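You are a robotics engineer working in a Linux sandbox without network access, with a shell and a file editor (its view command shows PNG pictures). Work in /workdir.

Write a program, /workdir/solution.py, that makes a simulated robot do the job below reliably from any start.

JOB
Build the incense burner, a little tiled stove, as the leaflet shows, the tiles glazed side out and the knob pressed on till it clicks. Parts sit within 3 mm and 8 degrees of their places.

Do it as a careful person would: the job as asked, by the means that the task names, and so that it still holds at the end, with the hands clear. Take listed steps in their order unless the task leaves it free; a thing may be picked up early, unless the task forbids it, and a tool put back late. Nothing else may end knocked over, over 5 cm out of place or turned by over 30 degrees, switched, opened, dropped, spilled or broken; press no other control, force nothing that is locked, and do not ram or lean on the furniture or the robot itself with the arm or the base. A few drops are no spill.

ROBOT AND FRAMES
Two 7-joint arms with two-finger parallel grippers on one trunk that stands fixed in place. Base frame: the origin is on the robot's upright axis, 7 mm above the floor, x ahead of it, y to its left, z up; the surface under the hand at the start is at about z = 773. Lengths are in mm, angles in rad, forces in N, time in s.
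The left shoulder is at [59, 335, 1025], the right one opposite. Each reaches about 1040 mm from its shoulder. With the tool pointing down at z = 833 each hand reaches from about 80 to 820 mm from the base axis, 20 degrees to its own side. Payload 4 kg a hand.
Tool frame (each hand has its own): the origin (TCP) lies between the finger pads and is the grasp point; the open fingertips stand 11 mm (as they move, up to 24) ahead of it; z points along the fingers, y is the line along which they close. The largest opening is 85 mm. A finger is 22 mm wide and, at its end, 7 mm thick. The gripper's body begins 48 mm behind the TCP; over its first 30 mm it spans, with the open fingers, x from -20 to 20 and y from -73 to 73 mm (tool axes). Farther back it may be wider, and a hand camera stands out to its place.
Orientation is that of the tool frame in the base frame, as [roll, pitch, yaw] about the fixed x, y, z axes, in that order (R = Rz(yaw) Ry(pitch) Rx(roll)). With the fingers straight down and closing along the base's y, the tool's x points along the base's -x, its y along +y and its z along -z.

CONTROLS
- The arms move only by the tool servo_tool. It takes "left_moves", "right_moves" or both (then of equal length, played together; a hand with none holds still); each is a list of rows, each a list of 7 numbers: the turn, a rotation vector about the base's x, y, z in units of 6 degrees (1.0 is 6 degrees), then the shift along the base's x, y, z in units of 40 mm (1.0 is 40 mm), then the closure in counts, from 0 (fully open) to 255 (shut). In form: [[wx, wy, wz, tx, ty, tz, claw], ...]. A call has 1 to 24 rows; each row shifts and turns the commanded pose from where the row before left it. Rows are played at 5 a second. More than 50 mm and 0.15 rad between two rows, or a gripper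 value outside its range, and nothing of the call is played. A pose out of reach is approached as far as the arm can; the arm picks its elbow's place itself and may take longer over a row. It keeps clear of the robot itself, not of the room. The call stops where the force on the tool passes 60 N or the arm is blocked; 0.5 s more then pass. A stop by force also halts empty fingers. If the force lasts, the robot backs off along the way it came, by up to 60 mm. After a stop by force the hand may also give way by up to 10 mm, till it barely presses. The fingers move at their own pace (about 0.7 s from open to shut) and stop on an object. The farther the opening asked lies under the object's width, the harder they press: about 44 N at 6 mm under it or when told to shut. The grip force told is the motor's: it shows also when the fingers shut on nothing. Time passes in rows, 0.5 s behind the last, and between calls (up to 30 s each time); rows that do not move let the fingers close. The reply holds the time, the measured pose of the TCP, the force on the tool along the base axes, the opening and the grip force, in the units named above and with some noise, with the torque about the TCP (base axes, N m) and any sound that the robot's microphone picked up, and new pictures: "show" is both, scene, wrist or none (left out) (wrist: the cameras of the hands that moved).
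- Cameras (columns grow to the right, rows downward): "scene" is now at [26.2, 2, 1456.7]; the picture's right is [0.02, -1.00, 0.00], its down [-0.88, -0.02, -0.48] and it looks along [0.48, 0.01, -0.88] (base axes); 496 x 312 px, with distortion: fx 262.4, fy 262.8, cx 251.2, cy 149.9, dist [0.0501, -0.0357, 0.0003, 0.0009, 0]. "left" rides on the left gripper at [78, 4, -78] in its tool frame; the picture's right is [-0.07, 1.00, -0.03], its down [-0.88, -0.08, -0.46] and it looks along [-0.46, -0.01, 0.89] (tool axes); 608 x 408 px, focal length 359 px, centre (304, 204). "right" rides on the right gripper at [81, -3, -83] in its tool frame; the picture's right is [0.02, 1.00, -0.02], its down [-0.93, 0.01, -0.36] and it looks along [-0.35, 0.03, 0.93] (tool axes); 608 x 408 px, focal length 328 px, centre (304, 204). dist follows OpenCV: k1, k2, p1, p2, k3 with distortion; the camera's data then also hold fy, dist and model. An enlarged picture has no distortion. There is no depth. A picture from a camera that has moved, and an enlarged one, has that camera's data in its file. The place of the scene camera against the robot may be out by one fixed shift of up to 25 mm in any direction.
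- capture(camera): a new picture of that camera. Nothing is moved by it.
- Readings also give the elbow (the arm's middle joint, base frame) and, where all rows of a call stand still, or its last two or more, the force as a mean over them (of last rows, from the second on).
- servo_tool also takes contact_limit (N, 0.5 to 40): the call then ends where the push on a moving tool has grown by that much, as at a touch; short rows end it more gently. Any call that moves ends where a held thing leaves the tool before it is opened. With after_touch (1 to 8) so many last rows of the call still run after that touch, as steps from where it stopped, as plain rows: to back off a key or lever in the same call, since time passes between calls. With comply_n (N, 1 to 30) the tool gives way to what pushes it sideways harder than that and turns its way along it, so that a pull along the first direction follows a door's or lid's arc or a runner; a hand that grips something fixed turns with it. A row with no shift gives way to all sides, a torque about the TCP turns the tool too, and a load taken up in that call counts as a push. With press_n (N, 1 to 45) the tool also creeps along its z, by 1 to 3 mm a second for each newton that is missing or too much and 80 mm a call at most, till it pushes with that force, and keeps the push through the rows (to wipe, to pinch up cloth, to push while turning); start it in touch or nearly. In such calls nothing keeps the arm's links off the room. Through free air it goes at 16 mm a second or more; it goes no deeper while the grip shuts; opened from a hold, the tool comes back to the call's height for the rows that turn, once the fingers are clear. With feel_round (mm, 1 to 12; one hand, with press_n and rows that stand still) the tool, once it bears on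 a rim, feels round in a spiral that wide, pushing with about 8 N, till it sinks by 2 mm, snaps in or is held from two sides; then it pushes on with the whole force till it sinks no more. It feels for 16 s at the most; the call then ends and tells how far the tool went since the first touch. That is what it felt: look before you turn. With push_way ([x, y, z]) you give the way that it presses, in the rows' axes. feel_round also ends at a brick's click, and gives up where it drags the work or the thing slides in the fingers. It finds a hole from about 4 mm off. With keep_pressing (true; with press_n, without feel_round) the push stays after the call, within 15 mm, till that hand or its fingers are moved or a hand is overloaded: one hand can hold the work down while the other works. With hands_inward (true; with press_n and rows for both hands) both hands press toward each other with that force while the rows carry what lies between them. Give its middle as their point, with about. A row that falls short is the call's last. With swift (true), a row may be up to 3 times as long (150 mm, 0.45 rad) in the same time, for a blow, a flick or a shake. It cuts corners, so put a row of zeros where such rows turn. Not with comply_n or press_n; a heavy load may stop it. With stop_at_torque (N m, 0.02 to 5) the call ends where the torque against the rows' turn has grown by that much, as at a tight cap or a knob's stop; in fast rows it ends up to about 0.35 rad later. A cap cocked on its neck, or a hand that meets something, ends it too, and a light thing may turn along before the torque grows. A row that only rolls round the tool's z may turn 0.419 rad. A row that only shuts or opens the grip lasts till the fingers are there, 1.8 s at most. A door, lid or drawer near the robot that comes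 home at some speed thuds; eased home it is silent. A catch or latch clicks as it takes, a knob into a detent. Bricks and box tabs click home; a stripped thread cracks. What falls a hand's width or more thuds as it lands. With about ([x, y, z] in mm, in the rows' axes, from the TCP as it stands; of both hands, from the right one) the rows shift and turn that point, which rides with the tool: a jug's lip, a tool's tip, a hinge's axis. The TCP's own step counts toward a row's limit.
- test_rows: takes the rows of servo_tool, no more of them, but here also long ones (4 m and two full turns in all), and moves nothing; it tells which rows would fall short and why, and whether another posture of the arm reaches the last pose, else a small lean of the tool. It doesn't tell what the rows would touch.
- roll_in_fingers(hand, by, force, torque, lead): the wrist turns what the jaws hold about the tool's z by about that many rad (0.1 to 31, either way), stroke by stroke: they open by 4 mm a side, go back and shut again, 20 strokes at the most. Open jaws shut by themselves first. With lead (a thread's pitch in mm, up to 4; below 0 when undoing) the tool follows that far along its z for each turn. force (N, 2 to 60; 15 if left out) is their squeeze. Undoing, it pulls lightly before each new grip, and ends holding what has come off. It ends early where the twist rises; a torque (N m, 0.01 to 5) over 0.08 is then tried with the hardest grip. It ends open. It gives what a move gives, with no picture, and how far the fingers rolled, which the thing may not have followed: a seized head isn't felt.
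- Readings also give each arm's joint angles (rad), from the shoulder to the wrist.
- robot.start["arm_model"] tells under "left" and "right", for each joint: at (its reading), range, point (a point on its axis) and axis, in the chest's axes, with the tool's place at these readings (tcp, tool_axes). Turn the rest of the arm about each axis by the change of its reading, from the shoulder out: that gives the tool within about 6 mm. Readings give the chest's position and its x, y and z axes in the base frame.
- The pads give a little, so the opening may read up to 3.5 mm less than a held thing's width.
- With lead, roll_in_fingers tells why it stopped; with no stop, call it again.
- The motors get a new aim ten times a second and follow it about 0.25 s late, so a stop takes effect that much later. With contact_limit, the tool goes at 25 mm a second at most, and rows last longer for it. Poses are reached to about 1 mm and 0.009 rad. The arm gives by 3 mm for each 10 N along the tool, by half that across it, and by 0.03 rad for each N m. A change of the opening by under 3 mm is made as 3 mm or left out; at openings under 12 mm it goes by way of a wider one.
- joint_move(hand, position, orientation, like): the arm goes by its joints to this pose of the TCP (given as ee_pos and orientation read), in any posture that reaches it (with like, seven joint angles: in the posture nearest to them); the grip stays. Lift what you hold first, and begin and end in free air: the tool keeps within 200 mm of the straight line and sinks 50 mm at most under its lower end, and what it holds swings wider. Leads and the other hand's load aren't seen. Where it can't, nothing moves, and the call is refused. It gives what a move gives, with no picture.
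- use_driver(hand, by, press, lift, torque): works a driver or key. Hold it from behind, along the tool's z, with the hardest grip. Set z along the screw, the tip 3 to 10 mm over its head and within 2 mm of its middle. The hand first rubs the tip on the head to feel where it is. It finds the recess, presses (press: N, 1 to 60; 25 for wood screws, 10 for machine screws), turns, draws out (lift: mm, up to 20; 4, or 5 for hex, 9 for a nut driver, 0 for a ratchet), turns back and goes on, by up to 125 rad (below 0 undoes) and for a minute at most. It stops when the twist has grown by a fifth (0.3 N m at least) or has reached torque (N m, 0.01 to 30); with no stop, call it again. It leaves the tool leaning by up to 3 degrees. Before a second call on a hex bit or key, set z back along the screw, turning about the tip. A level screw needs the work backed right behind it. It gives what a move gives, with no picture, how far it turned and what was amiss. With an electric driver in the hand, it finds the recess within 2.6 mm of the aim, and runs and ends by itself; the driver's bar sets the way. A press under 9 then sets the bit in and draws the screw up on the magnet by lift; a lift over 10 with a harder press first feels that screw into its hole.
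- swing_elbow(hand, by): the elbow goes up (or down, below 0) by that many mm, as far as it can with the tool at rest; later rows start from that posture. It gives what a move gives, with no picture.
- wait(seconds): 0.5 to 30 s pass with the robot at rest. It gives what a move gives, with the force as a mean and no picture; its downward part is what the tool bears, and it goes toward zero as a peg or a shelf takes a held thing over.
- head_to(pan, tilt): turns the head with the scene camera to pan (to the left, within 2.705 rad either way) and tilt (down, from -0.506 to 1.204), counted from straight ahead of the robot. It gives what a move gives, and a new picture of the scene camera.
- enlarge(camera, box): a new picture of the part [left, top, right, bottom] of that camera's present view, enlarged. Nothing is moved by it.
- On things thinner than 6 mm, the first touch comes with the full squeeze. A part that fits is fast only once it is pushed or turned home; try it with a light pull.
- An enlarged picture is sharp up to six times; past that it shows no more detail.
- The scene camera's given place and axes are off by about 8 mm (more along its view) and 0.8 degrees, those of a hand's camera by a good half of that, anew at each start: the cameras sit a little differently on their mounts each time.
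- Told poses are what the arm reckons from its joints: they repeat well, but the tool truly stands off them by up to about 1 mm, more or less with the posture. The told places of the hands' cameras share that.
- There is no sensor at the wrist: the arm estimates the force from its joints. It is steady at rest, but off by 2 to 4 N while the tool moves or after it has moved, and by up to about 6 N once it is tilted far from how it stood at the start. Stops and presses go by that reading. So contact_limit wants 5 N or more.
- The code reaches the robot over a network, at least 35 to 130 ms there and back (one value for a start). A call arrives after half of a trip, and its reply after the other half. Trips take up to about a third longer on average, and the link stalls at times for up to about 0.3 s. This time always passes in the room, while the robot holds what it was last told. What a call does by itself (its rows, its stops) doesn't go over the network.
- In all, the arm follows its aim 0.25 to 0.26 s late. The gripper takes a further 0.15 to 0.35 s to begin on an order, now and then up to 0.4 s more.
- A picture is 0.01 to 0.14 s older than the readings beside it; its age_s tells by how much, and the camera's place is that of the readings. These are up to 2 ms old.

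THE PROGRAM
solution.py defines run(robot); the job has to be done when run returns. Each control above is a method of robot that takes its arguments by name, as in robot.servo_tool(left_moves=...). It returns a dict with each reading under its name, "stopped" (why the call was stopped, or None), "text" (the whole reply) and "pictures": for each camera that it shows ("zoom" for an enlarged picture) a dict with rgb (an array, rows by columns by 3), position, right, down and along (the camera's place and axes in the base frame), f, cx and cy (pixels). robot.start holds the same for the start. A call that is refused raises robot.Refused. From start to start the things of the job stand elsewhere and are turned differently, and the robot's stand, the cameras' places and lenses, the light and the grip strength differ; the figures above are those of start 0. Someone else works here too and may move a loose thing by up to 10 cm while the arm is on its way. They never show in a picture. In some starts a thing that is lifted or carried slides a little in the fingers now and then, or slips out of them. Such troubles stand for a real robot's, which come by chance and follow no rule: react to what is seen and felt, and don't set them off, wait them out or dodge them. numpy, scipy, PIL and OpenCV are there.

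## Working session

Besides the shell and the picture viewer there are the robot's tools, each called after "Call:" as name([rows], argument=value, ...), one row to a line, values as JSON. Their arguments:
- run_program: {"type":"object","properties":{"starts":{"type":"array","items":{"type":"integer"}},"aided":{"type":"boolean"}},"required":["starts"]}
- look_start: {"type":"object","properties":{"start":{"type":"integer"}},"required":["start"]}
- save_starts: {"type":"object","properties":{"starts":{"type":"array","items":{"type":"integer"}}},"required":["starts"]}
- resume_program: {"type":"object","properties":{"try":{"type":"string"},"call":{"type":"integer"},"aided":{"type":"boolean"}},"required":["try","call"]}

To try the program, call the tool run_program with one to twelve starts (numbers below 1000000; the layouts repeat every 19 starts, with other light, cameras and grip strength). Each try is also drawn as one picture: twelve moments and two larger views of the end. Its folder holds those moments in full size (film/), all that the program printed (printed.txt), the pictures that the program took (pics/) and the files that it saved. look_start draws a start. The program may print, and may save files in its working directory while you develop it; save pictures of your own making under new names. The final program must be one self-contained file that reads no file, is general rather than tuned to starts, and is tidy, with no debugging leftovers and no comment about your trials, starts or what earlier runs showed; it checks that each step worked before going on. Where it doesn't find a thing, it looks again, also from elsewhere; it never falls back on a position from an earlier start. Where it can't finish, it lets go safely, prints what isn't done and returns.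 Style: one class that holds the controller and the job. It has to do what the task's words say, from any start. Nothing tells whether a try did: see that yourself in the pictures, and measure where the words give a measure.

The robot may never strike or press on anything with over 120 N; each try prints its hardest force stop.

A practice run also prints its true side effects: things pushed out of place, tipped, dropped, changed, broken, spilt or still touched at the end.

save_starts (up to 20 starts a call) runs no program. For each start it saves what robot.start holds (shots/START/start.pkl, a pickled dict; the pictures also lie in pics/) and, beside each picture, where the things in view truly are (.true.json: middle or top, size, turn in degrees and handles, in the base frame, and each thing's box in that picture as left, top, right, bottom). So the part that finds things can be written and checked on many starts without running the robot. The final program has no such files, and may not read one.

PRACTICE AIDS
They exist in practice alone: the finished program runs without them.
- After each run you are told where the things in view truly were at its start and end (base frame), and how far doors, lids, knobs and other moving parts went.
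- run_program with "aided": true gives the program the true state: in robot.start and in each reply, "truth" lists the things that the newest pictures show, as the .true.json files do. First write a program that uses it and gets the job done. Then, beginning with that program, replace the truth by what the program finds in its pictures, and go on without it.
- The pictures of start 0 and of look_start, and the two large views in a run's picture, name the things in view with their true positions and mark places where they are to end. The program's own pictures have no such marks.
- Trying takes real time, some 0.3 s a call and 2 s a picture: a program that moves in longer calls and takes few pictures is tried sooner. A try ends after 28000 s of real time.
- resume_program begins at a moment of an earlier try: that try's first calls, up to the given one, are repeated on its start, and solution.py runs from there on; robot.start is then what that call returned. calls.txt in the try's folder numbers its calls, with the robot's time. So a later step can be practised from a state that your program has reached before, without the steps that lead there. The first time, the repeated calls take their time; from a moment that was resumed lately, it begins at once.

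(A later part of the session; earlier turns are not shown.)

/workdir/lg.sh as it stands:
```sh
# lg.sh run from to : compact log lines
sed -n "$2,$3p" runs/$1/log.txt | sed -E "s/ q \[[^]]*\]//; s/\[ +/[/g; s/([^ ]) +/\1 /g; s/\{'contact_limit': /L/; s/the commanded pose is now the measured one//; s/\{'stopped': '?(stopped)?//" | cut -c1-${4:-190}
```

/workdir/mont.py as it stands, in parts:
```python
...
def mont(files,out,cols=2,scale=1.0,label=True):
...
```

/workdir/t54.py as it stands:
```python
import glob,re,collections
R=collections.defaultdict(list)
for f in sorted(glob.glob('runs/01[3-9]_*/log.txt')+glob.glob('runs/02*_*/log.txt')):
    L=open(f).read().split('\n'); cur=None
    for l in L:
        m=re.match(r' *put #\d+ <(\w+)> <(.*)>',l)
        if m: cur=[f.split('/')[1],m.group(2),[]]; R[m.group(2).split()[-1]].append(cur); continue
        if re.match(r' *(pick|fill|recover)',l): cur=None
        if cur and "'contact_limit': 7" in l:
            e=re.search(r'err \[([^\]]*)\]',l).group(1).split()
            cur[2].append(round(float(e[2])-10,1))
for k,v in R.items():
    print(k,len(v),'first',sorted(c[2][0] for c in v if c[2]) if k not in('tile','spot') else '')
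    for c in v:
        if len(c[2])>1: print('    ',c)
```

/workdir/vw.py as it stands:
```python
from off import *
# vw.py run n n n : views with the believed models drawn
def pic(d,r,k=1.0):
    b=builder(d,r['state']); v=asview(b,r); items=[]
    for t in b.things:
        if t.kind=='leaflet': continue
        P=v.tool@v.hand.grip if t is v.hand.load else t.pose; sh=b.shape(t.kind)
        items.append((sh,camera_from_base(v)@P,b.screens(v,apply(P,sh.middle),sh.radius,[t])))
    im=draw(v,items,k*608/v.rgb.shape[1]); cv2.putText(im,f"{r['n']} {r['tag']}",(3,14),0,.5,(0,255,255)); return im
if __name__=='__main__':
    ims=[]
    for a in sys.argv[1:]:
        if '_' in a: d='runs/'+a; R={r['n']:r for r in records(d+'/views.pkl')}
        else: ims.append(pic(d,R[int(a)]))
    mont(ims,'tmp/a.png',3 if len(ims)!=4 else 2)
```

Call:
run_program(starts=[80,83,103,96,98,99])

```text
start 80: the program ran to its end; ended at 965 s after 673 calls; force stops 0; side effects: none; picture: runs/026_start80/film.png
truly, at the start (base frame, mm): model stove frame middle [507.0, 146.0, 840.0], turned -87.0 degrees; model bench middle [340.0, 574.0, 809.0], turned -64.0 degrees; model bench middle [480.0, -196.0, 809.0], turned 1.0 degrees; fire door tile middle [433.0, 311.0, 812.0], turned 94.0 degrees; stove tile middle [387.0, 364.0, 812.0], turned 110.0 degrees; stove tile middle [387.0, 298.0, 812.0], turned 103.0 degrees; stove tile middle [358.0, 436.0, 812.0], turned -86.0 degrees; stove tile middle [372.0, -79.0, 812.0], turned 78.0 degrees; stove tile middle [395.0, -112.0, 812.0], turned 95.0 degrees; stove tile middle [387.0, 3.0, 812.0], turned -86.0 degrees; stove tile middle [429.0, 376.0, 812.0], turned 94.0 degrees; stove tile middle [425.0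, 440.0, 812.0], turned 95.0 degrees; stove tile middle [454.0, 7.0, 812.0], turned 94.0 degrees; stove tile middle [458.0, -58.0, 812.0], turned 94.0 degrees; stove tile middle [462.0, -122.0, 812.0], turned 94.0 degrees; stove cornice middle [527.0, 437.0, 804.0], turned 160.0 degrees
truly, at the end (base frame, mm): model stove frame middle [513.0, 144.0, 840.0], turned -88.0 degrees; model bench middle [518.0, 228.0, 819.0], turned -88.0 degrees; model bench middle [524.0, 62.0, 819.0], turned 92.0 degrees; fire door tile middle [493.0, 170.0, 828.0], turned -88.0 degrees; stove tile middle [548.0, 119.0, 868.0], turned 92.0 degrees; stove tile middle [495.0, 117.0, 828.0], turned -88.0 degrees; stove tile middle [493.0, 170.0, 868.0], turned -88.0 degrees; stove tile middle [495.0, 117.0, 868.0], turned -88.0 degrees; stove tile middle [546.0, 172.0, 828.0], turned 92.0 degrees; stove cornice middle [522.0, 145.0, 894.0], turned -88.0 degrees; stove dome middle [522.0, 144.0, 925.0], turned 153.0 degrees; dome knob middle [522.0, 144.0, 957.0], turned 118.0 degrees; raclette cheese slice middle [502.0, -561.0, 800.0], turned 88.0 degrees; raclette cheese slice middle [488.0, -629.0, 800.0], turned 83.0 degrees; snack board middle [488.0, -629.0, 790.0], turned 82.0 degrees; raclette cheese slice middle [473.0, -698.0, 800.0], turned 78.0 degrees
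the tile has slid too far in the fingers
the tile slipped from the left hand
the dome slipped from the left hand
The incense burner is built.

start 83: the program ran to its end; ended at 919 s after 631 calls; force stops 0; side effects: none; picture: runs/026_start83/film.png
truly, at the start (base frame, mm): model stove frame middle [532.0, 140.0, 833.0], turned -101.0 degrees; model bench middle [412.0, 257.0, 801.0], turned -61.0 degrees; model bench middle [394.0, -258.0, 801.0], turned 172.0 degrees; fire door tile middle [472.0, -121.0, 805.0], turned 92.0 degrees; stove tile middle [391.0, 372.0, 805.0], turned 92.0 degrees; stove tile middle [411.0, 430.0, 805.0], turned 102.0 degrees; stove tile middle [402.0, 5.0, 805.0], turned 92.0 degrees; stove tile middle [387.0, -59.0, 805.0], turned 88.0 degrees; stove tile middle [406.0, -123.0, 805.0], turned 92.0 degrees; stove tile middle [477.0, 294.0, 805.0], turned 80.0 degrees; stove tile middle [431.0, 377.0, 805.0], turned 102.0 degrees; stove tile middle [455.0, 438.0, 805.0], turned 92.0 degrees; stove tile middle [468.0, 7.0, 805.0], turned 91.0 degrees; stove tile middle [448.0, -62.0, 805.0], turned 94.0 degrees; stove tile middle [393.0, 308.0, 805.0], turned -90.0 degrees; stove cornice middle [593.0, 429.0, 797.0], turned 175.0 degrees
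truly, at the end (base frame, mm): model stove frame middle [532.0, 141.0, 833.0], turned -101.0 degrees; model bench middle [526.0, 58.0, 811.0], turned -100.0 degrees; model bench middle [556.0, 219.0, 811.0], turned 79.0 degrees; fire door tile middle [520.0, 170.0, 820.0], turned -101.0 degrees; stove tile middle [562.0, 108.0, 820.0], turned 79.0 degrees; stove tile middle [510.0, 118.0, 860.0], turned -101.0 degrees; stove tile middle [531.0, 87.0, 860.0], turned -11.0 degrees; stove tile middle [562.0, 108.0, 860.0], turned 79.0 degrees; stove tile middle [531.0, 87.0, 820.0], turned -11.0 degrees; stove tile middle [520.0, 170.0, 860.0], turned -101.0 degrees; stove tile middle [571.0, 160.0, 820.0], turned 79.0 degrees; stove tile middle [510.0, 118.0, 820.0], turned -101.0 degrees; stove tile middle [551.0, 190.0, 820.0], turned 169.0 degrees; stove tile middle [551.0, 191.0, 860.0], turned 169.0 degrees; stove tile middle [572.0, 160.0, 860.0], turned 79.0 degrees; stove cornice middle [541.0, 139.0, 886.0], turned -101.0 degrees
the dish is not where it should be
The incense burner is built.

start 103: the program ran to its end; ended at 1039 s after 683 calls; force stops 0; side effects: none; picture: runs/026_start103/film.png
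truly, at the start (base frame, mm): model stove frame middle [351.0, 112.0, 842.0], turned 4.0 degrees; model bench middle [358.0, 461.0, 811.0], turned 68.0 degrees; model bench middle [465.0, -322.0, 802.0], turned -1.0 degrees; stove tile middle [355.0, 286.0, 814.0], turned 106.0 degrees; stove tile middle [353.0, -10.0, 814.0], turned 94.0 degrees; stove tile middle [357.0, -74.0, 814.0], turned 93.0 degrees; stove tile middle [362.0, -138.0, 814.0], turned 94.0 degrees; stove cornice middle [431.0, 344.0, 806.0], turned -171.0 degrees; incense cone middle [463.0, -84.0, 806.0], turned -98.0 degrees; stove dome middle [510.0, -181.0, 822.0], turned 154.0 degrees; dome knob middle [327.0, -130.0, 802.0], turned 147.0 degrees; stove leaflet middle [590.0, 127.0, 919.0], turned -86.0 degrees; rechargeable battery middle [560.0, -123.0, 793.0], turned 129.0 degrees; stove work board middle [366.0, 142.0, 796.0], turned -86.0 degrees; rechargeable battery middle [644.0, -206.0, 793.0], turned 124.0 degrees; candle snuffer middle [580.0, -332.0, 802.0], turned -88.0 degrees
truly, at the end (base frame, mm): model stove frame middle [354.0, 112.0, 842.0], turned 4.0 degrees; model bench middle [436.0, 126.0, 821.0], turned -176.0 degrees; stove tile middle [377.0, 148.0, 869.0], turned -176.0 degrees; stove tile middle [407.0, 124.0, 869.0], turned 94.0 degrees; stove cornice middle [353.0, 120.0, 895.0], turned -176.0 degrees; incense cone middle [351.0, 121.0, 921.0], turned 24.0 degrees; raclette cheese slice middle [368.0, -567.0, 802.0], turned 105.0 degrees; raclette cheese slice middle [374.0, -636.0, 802.0], turned 100.0 degrees; snack board middle [374.0, -636.0, 792.0], turned 99.0 degrees; candle lighter trigger button middle [475.0, -411.0, 810.0], slid to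 -0.0 (shut 0.0, open 3.0); candle lighter middle [487.0, -413.0, 797.0], turned -102.0 degrees; raclette cheese slice middle [381.0, -706.0, 802.0], turned 95.0 degrees; raclette pan middle [610.0, -537.0, 795.0], turned -116.0 degrees; tax form pad middle [619.0, 530.0, 791.0], turned -90.0 degrees; raclette pan middle [558.0, -710.0, 795.0], turned -57.0 degrees
truly, parts that move: candle lighter trigger button slides from 0 (shut) to 3 (open) mm: -0 at the start, -0 to -0 on the way, -0 at the end
the fingers did not get the cone
The incense burner is built.

start 96: the program ran to its end; ended at 882 s after 597 calls; force stops 0; side effects: none; picture: runs/026_start96/film.png
truly, at the start (base frame, mm): model stove frame middle [532.0, 72.0, 843.0], turned -29.0 degrees; model bench middle [398.0, 447.0, 810.0], turned -61.0 degrees; model bench middle [495.0, -332.0, 810.0], turned 97.0 degrees; fire door tile middle [471.0, -168.0, 814.0], turned -85.0 degrees; stove tile middle [433.0, 281.0, 814.0], turned 95.0 degrees; stove tile middle [427.0, 348.0, 814.0], turned 95.0 degrees; stove tile middle [465.0, -101.0, 814.0], turned 95.0 degrees; stove tile middle [439.0, 214.0, 814.0], turned -85.0 degrees; stove tile middle [476.0, -235.0, 814.0], turned 95.0 degrees; stove tile middle [508.0, 220.0, 814.0], turned 95.0 degrees; stove tile middle [502.0, 287.0, 814.0], turned 95.0 degrees; stove tile middle [496.0, 354.0, 814.0], turned 95.0 degrees; stove tile middle [550.0, -88.0, 814.0], turned 93.0 degrees; stove tile middle [539.0, -162.0, 814.0], turned -84.0 degrees; stove tile middle [545.0, -229.0, 814.0], turned 95.0 degrees; stove cornice middle [596.0, 412.0, 806.0], turned 159.0 degrees
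truly, at the end (base frame, mm): model stove frame middle [532.0, 72.0, 843.0], turned -29.0 degrees; model bench middle [611.0, 38.0, 821.0], turned -29.0 degrees; model bench middle [461.0, 121.0, 821.0], turned 150.0 degrees; fire door tile middle [498.0, 69.0, 830.0], turned -29.0 degrees; stove tile middle [585.0, 52.0, 872.0], turned 61.0 degrees; stove tile middle [487.0, 107.0, 872.0], turned -119.0 degrees; stove tile middle [499.0, 69.0, 872.0], turned -29.0 degrees; stove tile middle [488.0, 107.0, 830.0], turned -119.0 degrees; stove tile middle [547.0, 42.0, 872.0], turned -29.0 degrees; stove tile middle [574.0, 91.0, 872.0], turned 151.0 degrees; stove tile middle [585.0, 53.0, 830.0], turned 61.0 degrees; stove tile middle [574.0, 90.0, 830.0], turned 151.0 degrees; stove tile middle [525.0, 118.0, 830.0], turned 151.0 degrees; stove tile middle [526.0, 117.0, 872.0], turned 150.0 degrees; stove tile middle [546.0, 42.0, 830.0], turned -29.0 degrees; stove cornice middle [538.0, 80.0, 899.0], turned 151.0 degrees
The incense burner is built.

start 98: the program ran to its end; ended at 933 s after 616 calls; force stops 0; side effects: none; picture: runs/026_start98/film.png
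truly, at the start (base frame, mm): model stove frame middle [400.0, 83.0, 839.0], turned 175.0 degrees; model bench middle [251.0, 436.0, 807.0], turned -144.0 degrees; model bench middle [310.0, -301.0, 807.0], turned -85.0 degrees; fire door tile middle [302.0, -149.0, 811.0], turned -86.0 degrees; stove tile middle [269.0, 295.0, 811.0], turned 94.0 degrees; stove tile middle [264.0, 361.0, 811.0], turned 94.0 degrees; stove tile middle [297.0, -82.0, 811.0], turned 94.0 degrees; stove tile middle [274.0, 229.0, 811.0], turned -86.0 degrees; stove tile middle [307.0, -215.0, 811.0], turned 94.0 degrees; stove tile middle [342.0, 234.0, 811.0], turned 94.0 degrees; stove tile middle [337.0, 300.0, 811.0], turned 94.0 degrees; stove tile middle [333.0, 366.0, 811.0], turned 94.0 degrees; stove tile middle [365.0, -77.0, 811.0], turned 94.0 degrees; stove tile middle [370.0, -144.0, 811.0], turned 94.0 degrees; stove tile middle [397.0, -199.0, 811.0], turned 89.0 degrees; stove cornice middle [438.0, 427.0, 802.0], turned -76.0 degrees
truly, at the end (base frame, mm): model stove frame middle [400.0, 83.0, 839.0], turned 175.0 degrees; model bench middle [315.0, 82.0, 817.0], turned -6.0 degrees; model bench middle [484.0, 67.0, 817.0], turned -5.0 degrees; stove tile middle [345.0, 80.0, 826.0], turned -95.0 degrees; stove tile middle [454.0, 70.0, 826.0], turned 84.0 degrees; stove tile middle [424.0, 45.0, 867.0], turned -6.0 degrees; stove tile middle [345.0, 79.0, 867.0], turned -96.0 degrees; stove tile middle [374.0, 105.0, 867.0], turned 175.0 degrees; stove cornice middle [401.0, 74.0, 894.0], turned 175.0 degrees; stove dome middle [400.0, 74.0, 926.0], turned -4.0 degrees; dome knob middle [400.0, 74.0, 959.0], turned 111.0 degrees; candle lighter trigger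 button middle [474.0, -467.0, 806.0], slid to -0.0 (shut 0.0, open 3.0); candle lighter middle [483.0, -474.0, 792.0], turned -128.0 degrees; lid middle [595.0, 661.0, 871.0], turned 69.0 degrees; raclette cheese slice middle [366.0, -695.0, 797.0], turned 158.0 degrees; raclette cheese slice middle [425.0, -732.0, 797.0], turned 153.0 degrees
truly, parts that move: candle lighter trigger button slides from 0 (shut) to 3 (open) mm: -0 at the start, -0 to -0 on the way, -0 at the end
the fingers did not get the dish
The incense burner is built.

start 99: the program ran to its end; ended at 916 s after 599 calls; force stops 0; side effects: none; picture: runs/026_start99/film.png
truly, at the start (base frame, mm): model stove frame middle [507.0, 146.0, 840.0], turned -87.0 degrees; model bench middle [340.0, 574.0, 809.0], turned -64.0 degrees; model bench middle [480.0, -196.0, 809.0], turned 1.0 degrees; fire door tile middle [433.0, 311.0, 812.0], turned 94.0 degrees; stove tile middle [387.0, 364.0, 812.0], turned 110.0 degrees; stove tile middle [387.0, 298.0, 812.0], turned 103.0 degrees; stove tile middle [358.0, 436.0, 812.0], turned -86.0 degrees; stove tile middle [372.0, -79.0, 812.0], turned 78.0 degrees; stove tile middle [395.0, -112.0, 812.0], turned 95.0 degrees; stove tile middle [387.0, 3.0, 812.0], turned -86.0 degrees; stove tile middle [429.0, 376.0, 812.0], turned 94.0 degrees; stove tile middle [425.0, 440.0, 812.0], turned 95.0 degrees; stove tile middle [454.0, 7.0, 812.0], turned 94.0 degrees; stove tile middle [458.0, -58.0, 812.0], turned 94.0 degrees; stove tile middle [462.0, -122.0, 812.0], turned 94.0 degrees; stove cornice middle [527.0, 437.0, 804.0], turned 160.0 degrees
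truly, at the end (base frame, mm): model stove frame middle [508.0, 146.0, 840.0], turned -87.0 degrees; model bench middle [513.0, 229.0, 819.0], turned -87.0 degrees; model bench middle [521.0, 64.0, 819.0], turned 93.0 degrees; fire door tile middle [489.0, 172.0, 828.0], turned -87.0 degrees; stove tile middle [514.0, 200.0, 868.0], turned -177.0 degrees; stove tile middle [543.0, 174.0, 868.0], turned 93.0 degrees; stove tile middle [492.0, 118.0, 868.0], turned -87.0 degrees; stove tile middle [545.0, 121.0, 868.0], turned 93.0 degrees; stove tile middle [520.0, 93.0, 868.0], turned 3.0 degrees; stove tile middle [491.0, 119.0, 828.0], turned -87.0 degrees; stove tile middle [542.0, 175.0, 828.0], turned 93.0 degrees; stove tile middle [489.0, 172.0, 868.0], turned -87.0 degrees; stove tile middle [545.0, 121.0, 828.0], turned 93.0 degrees; stove tile middle [520.0, 93.0, 828.0], turned 3.0 degrees; stove tile middle [515.0, 200.0, 828.0], turned -177.0 degrees; stove cornice middle [518.0, 146.0, 894.0], turned 93.0 degrees
The incense burner is built.
```

```bash
cd /workdir && cp -r src src_ctx6b; python t60.py 026_start80 026_start83 026_start103 026_start96 026_start98 026_start99 | grep -v 'free\|^$' | sed -E 's/ +/ /g; s/\[ /[/g'; python t54.py | grep 026_
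```

```text
== 026_start80
 put <left> <cornice fram[0. 0.2] 
 centre corn[0.1 0.3] fram[0.2 0. ] corn*[-0. 0.7] 
 put <left> <dish corn[-0.4 0.5] dish*[-0. 0.6] 
 centre dish[0.5 1. ] corn[-0.4 0.4] fram[-0.1 0. ] dish[-0.7 0.7] corn[-0.9 0.7] fram[-0.2 0.1] dish*[-0.6 1.7] 
 put <left> <cone dish[-0.4 1.3] cone*[-1.3 1.9] 
 centre cone[0.3 1.6] dish[-0.5 1.5] fram[1.1 0. ] cone[0.3 0.4] dish[-0.6 0.8] fram[0.8 -0.3] cone*[0.5 0.7] dome*[-2. -0.8] 
 put <left> <dome corn[-0.4 0.9] dome*[-0.6 -0.3] 
 centre dome[-0.7 1.9] corn[-0.8 0.9] fram[0.1 0.2] dome[-0.4 0.9] corn[-0.9 1.2] fram[0.1 0.5] dome*[-0.3 0.6] 
 put <left> <knob dome[-0.2 0.7] knob*[0.9 0.3] 
 centre dome[-1.4 0.3] corn[-0.4 1. ] fram[-0.2 0.6] dome[-0.5 0.6] corn[-0.5 1. ] fram[0.1 0. ] knob*[0.7 0.5] 
 inspect fram[-0.3 1. ]
FINAL 0.975 cor[-0.2 0.6 89.7] ben[-83.1 -0.2 9.8] ben[83.1 -0.5 9.1] kno[0.2 0.6 154.6] dom[0.1 0.6 105.4]
== 026_start83
 put <left> <cornice fram[0. 0.] 
 centre corn[0.3 0.5] fram[0.1 0.1] corn*[0.3 0.4] 
 put <right> <dish corn[0.3 1. ] dish*[0.3 0.1] corn[0. 1.1] dish*[-0.6 -0.1] 
 centre dish[0.4 7.3] corn[0.1 1.1] fram[0.2 0.4] dish*[-0.1 -1.9] dish*[-0.4 -2.9] 
 put <left> <dish corn[-0.3 0.6] dish*[-0. 1.] 
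 centre dish[-0.4 0.2] corn[0. 0.5] fram[0.2 0.1] dish*[0.1 1.5] 
 put <left> <cone dish[0.2 1.1] cone*[0.9 1.6] 
 centre cone[-0. 1.7] dish[0.3 1.2] fram[0.1 0.1] cone[0.2 0.3] dish[0.3 1.5] fram[-0.1 0. ] cone*[-0.1 0.1] 
 put <right> <dome corn[-0.1 0.4] dome*[0.7 1.2] 
 centre dome[-0.9 0.9] corn[-0.1 0.2] fram[0.2 0.2] dome[0.2 0.1] corn[-0.2 0.2] fram[0.1 0.2] dome*[0.4 0.3] 
 put <left> <knob dome[0.4 -0.1] knob*[0.8 -0.8] 
 centre dome[-1.1 -0. ] corn[0.1 0.4] fram[-0.1 -0.2] dome[0. 0.8] corn[0.2 0.9] fram[-0.1 0.3] knob*[0.5 0.3] 
 inspect fram[0.3 0.5]
FINAL 0.969 cor[-0.5 0.6 89.4] dom[-1. -0. 104.7] ben[-81.9 0. 9.9] ben[82.2 0.3 9.8] kno[-1.2 -0. 153.4]
== 026_start103
 put <left> <cornice fram[0. 0.] 
 centre corn[0.8 0.7] fram[0.3 -0.2] corn[0.3 -0.2] fram[0.2 -0.2] corn*[-0. -0.1] 
 put <left> <dish corn[-0.5 -0.5] dish*[-0.6 -1.3] corn[0.3 -0.7] dish*[-1.8 -0.2] 
 centre dish[-0.4 -0.3] corn[1.5 -0.8] fram[-0.2 0.1] dish[0.8 -0. ] corn[2.6 -1.1] fram[0.9 -0.2] dish[0.9 -0.2] corn[3. -1.2] fram[1.3 -0.3] dish*[4.9 -2.2] dish*[7. -3.9] 
 put <right> <dish corn[4.6 -2.8] dish*[1.9 -0.5] corn[4.4 -2.7] dish*[4.5 -2.1] 
 centre dish[3.8 -2.6] corn[4.4 -2.4] fram[2.8 -2. ] dish*[3.7 -2.7] cone*[3.7 -2.7] 
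 put <right> <cone dish[5.6 -2.7] cone*[2.7 -2.5] 
 centre cone[5.8 -2.6] dish[5.5 -2.9] fram[1.8 -2.2] cone[3.4 -2.3] dish[4.7 -2.5] fram[1.9 -2.1] cone*[3.2 -1.9] 
 put <right> <dome corn[5.6 -3. ] dome*[5.1 -1.7] 
 centre dome[5.8 -3. ] corn[5.4 -3. ] fram[3.3 -0.4] dome*[5.5 -3. ] 
 put <left> <knob dome[3.7 -2.2] knob*[5.4 -3.3] 
 centre dome[3.4 -2.3] corn[3.2 -2.4] fram[-1.7 -1.3] dome[0.6 -1.8] corn[2.6 -1.6] fram[3. -1.4] dome[2.7 -1.7] corn[2.3 -1.6] fram[2.7 -1.5] knob*[2. -1.8] 
 inspect fram[2.8 -2.2]
FINAL 0.962 cor[6.1 -1.3 88.1] dom[0.4 -1. 104.1] ben[82.4 -0.5 9.4] ben[-81.7 -0.7 8.2] kno[0.4 -1.6 152.6]
== 026_start96
 put <left> <cornice fram[0.4 0.2] 
 centre corn[1.9 0.4] fram[-3. -0.9] corn[-1.4 -0.2] fram[1.1 0.5] corn[0.8 1.2] fram[0.9 0.7] corn*[1.4 1. ] 
 put <right> <dish corn[3. 1.9] dish*[0.3 0.3] 
 centre dish[2.7 2.1] corn[2.9 2. ] fram[1.9 1.1] dish*[3.6 2.4] 
 put <right> <cone dish[4. 1.4] cone*[3. 1.7] 
 centre cone[4.1 1. ] dish[3.6 2. ] fram[1.6 1.3] cone[2.4 1.6] dish[3. 2.1] fram[1.5 1.2] cone*[2.4 2.7] 
 put <right> <dome corn[3.3 1.2] dome*[1.8 2. ] 
 centre dome[2.9 1.7] corn[3.7 1.1] fram[1.2 1. ] dome*[2.6 1.4] 
 put <left> <knob dome[1.7 1.7] knob*[1.9 0.7] 
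 centre dome[1.8 1. ] corn[1.6 1.9] fram[0.9 0.8] knob*[1. 1.3] 
 inspect fram[1.3 0.7]
FINAL 1.010 cor[1.8 1.1 93.1] dom[0.8 0.4 109.2] ben[85.2 0.5 9.9] ben[-85.6 -0.2 9.2] kno[0.8 0.5 160.3]
== 026_start98
 put <left> <cornice fram[0. 0.] 
 centre corn[-0.3 -0.3] fram[0.4 -0.1] corn*[-0.3 -0.1] dish*[-0.3 -0. ] 
 put <right> <dish corn[-0.2 0. ] dish*[0.2 1.2] 
 centre dish[0.1 1.2] corn[-0.5 -0.5] fram[0.3 -0.9] dish[0.6 -0. ] corn[0.6 -0.6] fram[0.6 -0.8] dish*[-0.2 -1.4] 
 put <left> <cone dish[-0.5 -1.1] cone*[0.3 -2.1] 
 centre cone[-1.2 -1.1] dish[-1.1 -1. ] fram[-0.8 -0.4] cone*[-2.4 -1. ] 
 put <right> <dome corn[-1. -1.3] dome*[-0.4 -0.1] 
 centre dome[-1.1 -1.5] corn[-0.5 -1.5] fram[0.5 -0.7] dome[-0.2 -1.1] corn[-0.5 -0.2] fram[0.4 -0.5] dome*[-0.2 -1.2] 
 put <left> <knob dome[-0.7 0.2] knob*[0.4 -1.3] 
 centre dome[-2. 0.2] corn[-1.9 0.7] fram[0.1 0. ] dome[-1.1 0.3] corn[-0.7 0.5] fram[-0.1 -0.2] knob*[-0.5 0.7] 
 inspect fram[-0.1 -0.1]
FINAL 1.001 cor[-1.5 0.6 90.4] dom[-1.6 1.3 108. ] ben[84.6 0.6 9.5] ben[-85.6 -0.5 9.3] kno[-1.7 1.6 158.6]
== 026_start99
 put <left> <cornice fram[0. 0.] 
 centre corn[0.2 0.3] fram[-0.5 -0.3] corn[-2. -0.4] fram[-0.2 -0.3] corn[-0.8 -0.2] fram[-0.4 -0.4] corn*[-0.1 -0.8] 
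 put <left> <dish corn[0.3 -1. ] dish*[-0.6 -0.4] 
 centre dish[0.1 -0.3] corn[0.7 -0.1] fram[-0.3 -0.3] dish*[0.5 0.9] 
 put <right> <cone dish[-0.1 0.7] cone*[0.9 0.1] 
 centre cone[-0.5 1.6] dish[-0.3 0.9] fram[-0.9 -0.3] cone[-0.1 -0.1] dish[-0.3 -0.5] fram[-0.8 -0.4] cone*[-0.4 0.1] 
 put <left> <dome corn[0.6 0. ] dome*[0.9 -0.3] 
 centre dome[1. 1.1] corn[0.9 0.1] fram[-0.2 0. ] dome[0.1 -0.2] corn[0.8 0. ] fram[-0.3 -0.1] dome*[0.4 0. ] 
 put <left> <knob dome[0. -0.5] knob*[1. -0.5] dome[0.1 -0.3] knob*[0.2 -0.2] 
 centre dome[0.3 1.1] corn[1.1 0.1] fram[-0.1 0. ] dome[0.4 0. ] corn[0.8 -0. ] fram[-0.3 -0.2] knob*[0. -0.8] 
 inspect fram[-1. 0.2] fram*[-0.8 0.2]
FINAL 0.975 cor[1.3 0.2 90. ] dom[1.1 -0.2 105.6] ben[82.7 0.2 8.4] ben[-82.3 0.4 10.3] kno[1.3 -0.4 155. ]
     ['026_start99', 'right bench bench', [3.7, -0.4]]
     ['026_start96', 'cornice cornice', [6.1, 7.6, 5.0]]
     ['026_start103', 'dish dish', [2.1, 0.4]]
     ['026_start83', 'dish dish', [1.9, 4.1]]
```

```bash
cd /workdir && n=$(grep -n 'fill #.*dish' runs/026_start103/log.txt | head -1 | cut -d: -f1); sh lg.sh 026_start103 $((n+1)) $((n+62)) 150 | grep -v '^  = measure <'; V=$(sh lg.sh 026_start103 $n $((n+62)) | grep 'view' | awk '{print $2}' | head -7| tail -6 | tr '\n' ' '); python vw.py 026_start103 $V
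```

```text
 pick #395 <plan left <dish [258.96 -184.13 794.51] z[-0.46 -0.02 0.89] y-0.5> to dish cost 2.9 w33.7 gap46 [5.11 0. 31.24] z[-0.28 0. -0.96] y180.0>
   . l #396 12 [237.44 -185.19 882.06] err [-0.04 -0.71 -0.86] F [-2.1, -0.8, 2.5] gap 46.8 0.1 t 655.4 
   view 69 pick
   . l #399 7 [249.49 -184.89 823.25] err [-0.39 -0.61 -0.25] F [-1.0, -0.3, 1.4] gap 46.8 0.2 t 659.7 L8} 
   . l #400 1 [249.49 -184.89 823.25] err [-0.19 -0.41 -0.45] F [-1.1, -0.1, 1.7] gap 33.5 94.8 t 661.5 
   . l #401 5 [249.49 -184.89 883.25] err [0.11 -0.11 0.05] F [-0.7, -0.7, 0.9] gap 33.5 94.9 t 663.0 
 put #401 <left> <dish dish>
   . l #402 24 [345.52 123.87 959.04] err [0.58 -1.07 0.16] F [-1.5, -0.5, -0.2] gap 33.5 94.9 t 668.6 
   view 70 put
  = measure_level <fit cornice q0.86 s0.98 c0.88 n182 v[-0.4 -0.43 0. 0. 0. 0. ] [349.25 121.36 882.73] z[0. -0. 1.] y4.5> 0.1s
  sight_load #404 <left> <>
   = measure <fit dish q0.63 s0.75 c0.93 n101 v[-0.5 0.08 -0.03 -0. 0. -0. ] [349.17 120.63 928. ] z[0. -0.01 1. ] y154.5> 0.0s
  = sight_load 0.44 0.1s
   . l #405 3 [345.49 123.45 941.03] err [-0.19 0.25 0.07] F [0.1, -0.8, 0.7] gap 33.5 94.9 t 671.3 L8} 
   . l #406 12 [345.49 123.45 919.17] err [0.11 -0.35 12.13] F [-0.9, 1.2, 2.3] gap 33.5 94.8 t 673.6 L7} "stopped in row 9 (left hand): the force on 
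  correct_height #406 <left> -2.06
   . l #407 3 [345.49 123.45 951.1 ] err [-0.59 -0.15 0.6 ] F [0.1, 0.2, 0.7] gap 33.5 95.2 t 674.8 
   . l #408 1 [346.38 123.04 951.1 ] err [-0.38 -0.14 0.4 ] F [-0.3, 0.0, -0.4] gap 33.5 94.8 t 675.6 
   view 71 put
  = measure_level <fit cornice q0.84 s0.97 c0.87 n174 v[0.75 -0.12 0. 0. 0. -0. ] [350. 121.24 882.73] z[0. -0. 1.] y4.4> 0.1s
  sight_load #410 <left> <>
   = measure <fit dish q0.62 s0.72 c0.95 n103 v[-0.31 0.14 -0.03 0. -0. 0. ] [347.94 121.59 918.69] z[0.01 -0. 1. ] y154.4> 0.0s
  = sight_load 0.31 0.1s
   . l #411 2 [347.43 122.95 943.1 ] err [-0.03 0.45 0. ] F [-0.5, 0.4, 1.0] gap 33.5 94.1 t 677.9 L8} 
   . l #412 12 [347.43 122.95 921.3 ] err [-0.13 -0.05 10.4 ] F [-0.5, -0.6, 1.6] gap 33.5 94.5 t 680.1 L7} "stopped in row 8 (left hand): the force o
  centre #412 <left> <dish [350.02 121.23 898.31] z[0. -0. 1.] y154.4>
    . l #413 1 [347.43 122.95 931.7 ] err [-0.03 -0.05 0. ] F [-0.6, -0.7, 1.1] gap 33.5 94.7 t 680.9 
    view 72 centre
   = measure_level <fit dish q0.71 s0.87 c0.98 n69 v[-2.72 0.36 0. 0. 0. 0.01] [349.3 121.59 898.31] z[0. -0. 1.] y155.2> 0.1s
   = measure_level <fit cornice q0.90 s1.00 c0.91 n193 v[1.18 -0.05 0. 0. 0. -0. ] [351.18 121.2 882.73] z[0. -0. 1.] y4.2> 0.1s
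   = measure_level <fit frame q0.79 s0.99 c0.74 n141 v[-0.18 0.05 -0. 0. 0. 0. ] [350.1 113.54 794.67] z[0. -0. 1.] y4.2> 0.2s
    . l #419 1 [348.44 122.9 932. ] err [-0.84 -0.1 -0.3 ] F [-2.6, 0.7, 2.3] gap 33.5 94.6 t 683.6 L8} 
    . l #420 1 [348.44 122.9 932. ] err [-0.74 0.8 0.2 ] F [-2.7, 0.7, 1.3] gap 33.5 94.3 t 684.4 L8} 
    . l #421 1 [348.44 122.9 932. ] err [0.06 0.3 -0.2 ] F [-3.7, 2.1, 1.7] gap 33.5 94.6 t 685.2 L8} 
    view 73 centre
   = measure_level <fit dish q0.75 s0.92 c0.97 n70 v[0.06 -1.91 0. 0. -0. 0.01] [350.45 121.98 898.32] z[0. -0. 1.] y155.7> 0.1s
   = measure_level <fit cornice q0.89 s0.99 c0.91 n194 v[0.33 -0.22 0. 0. 0. -0. ] [352.33 121.04 882.73] z[0. -0. 1.] y4.2> 0.1s
   = measure_level <fit frame q0.77 s0.99 c0.68 n141 v[0.91 -0.12 -0. 0. -0. 0. ] [351.2 113.37 794.67] z[0. -0. 1.] y4.2> 0.2s
    . l #427 1 [349.5 122.54 932. ] err [-0.5 0.06 0. ] F [-2.8, 1.3, 1.1] gap 33.5 94.7 t 687.8 L8} 
    view 74 centre
   = measure_level <fit dish q0.74 s0.92 c0.97 n63 v[-2.42 0.3 0. 0. 0. -0.01] [350.54 121.78 898.32] z[0. -0. 1.] y155.4> 0.1s
   = measure_level <fit cornice q0.89 s0.99 c0.92 n193 v[0.76 -0.28 0. 0. 0. -0. ] [352.76 120.97 882.73] z[0. -0. 1.] y4.1> 0.1s
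   = measure_level <fit frame q0.75 s0.97 c0.68 n144 v[1.33 -0.22 -0. 0. -0. -0. ] [351.63 113.27 794.67] z[0. -0. 1.] y4.1> 0.2s
    . l #433 1 [350.35 122.16 932.3 ] err [-0.15 -0.16 -0.1 ] F [-2.5, 1.8, 0.5] gap 33.5 94.8 t 690.5 L8} 
   . l #434 1 [350.35 122.16 932.2 ] err [0.05 -0.16 0. ] F [-3.0, 1.5, 0.9] gap 33.5 95.1 t 691.2 
   . l #435 1 [350.35 122.16 932.2 ] err [0.95 -0.46 0. ] F [0.0, 0.4, 1.1] gap 46.1 0.1 t 692.6 
   . l #436 5 [350.35 122.16 992.2 ] err [1.25 0.14 1. ] F [0.3, -0.7, -0.5] gap 46.1 0.7 t 694.2 
   view 75 put
 pick #438 <plan right <dish [354.73 120.07 898.3 ] z[0. -0. 1.] y155.8> to dish cost 1.3 w33.7 gap46 [0. 0. 31.96] z[0. 0. -1.] y180.0>
   . l #439 13 [386.5 533.9 1054.7] err [1.2 -0.4 -0.2] F [-0.4, -0.4, 0.9] gap 46.1 0.1 t 699.6 
   . r #440 18 [354.74 120.06 990.26] err [-0.44 -0.76 0.24] F [0.0, 0.3, 0.6] gap 46.1 0.1 t 704.8 
   view 76 pick
```

View /workdir/tmp/a.png

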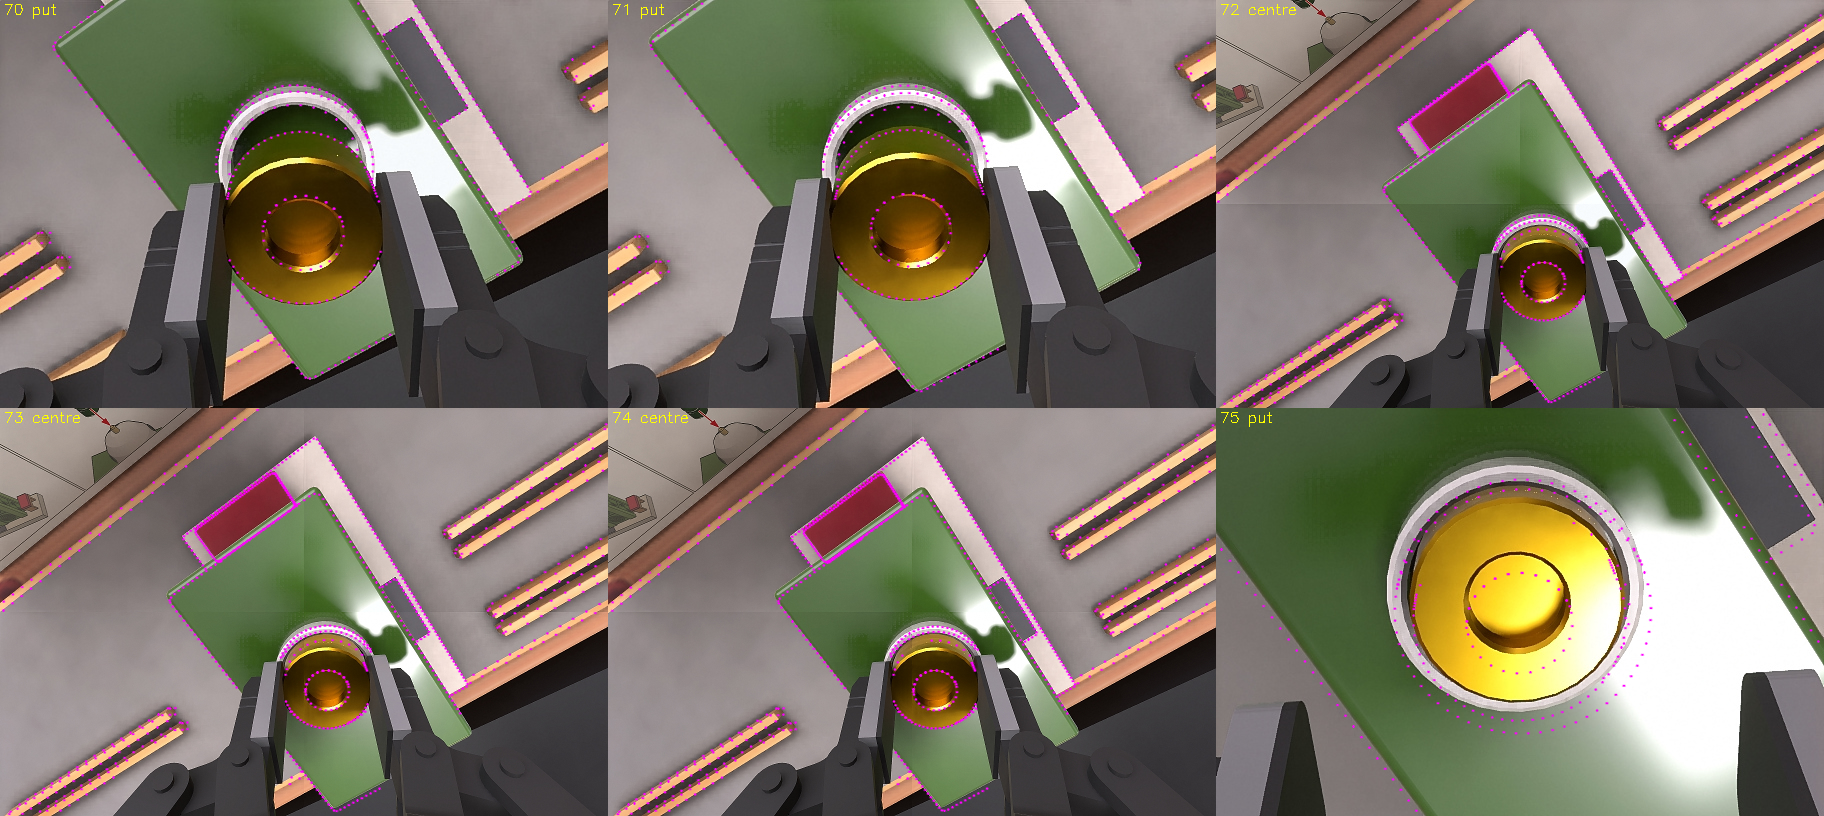

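```bash
cd /workdir; python - <<'E'
import cv2
from devlib import *
ims=[cv2.imread(f'start0/pics/000_{c}.png') for c in ('left','right')]
a=cv2.imread('runs/026_start103/film.png')[600:,:640]; b=cv2.imread('runs/026_start98/film.png')[600:]
print([i.shape for i in ims])
ims=[cv2.resize(i,(640,400)) for i in ims]+[a,b[:,:640]]
mont(ims,'tmp/a.png',2)
E
```

```text
[(408, 608, 3), (408, 608, 3)]
```

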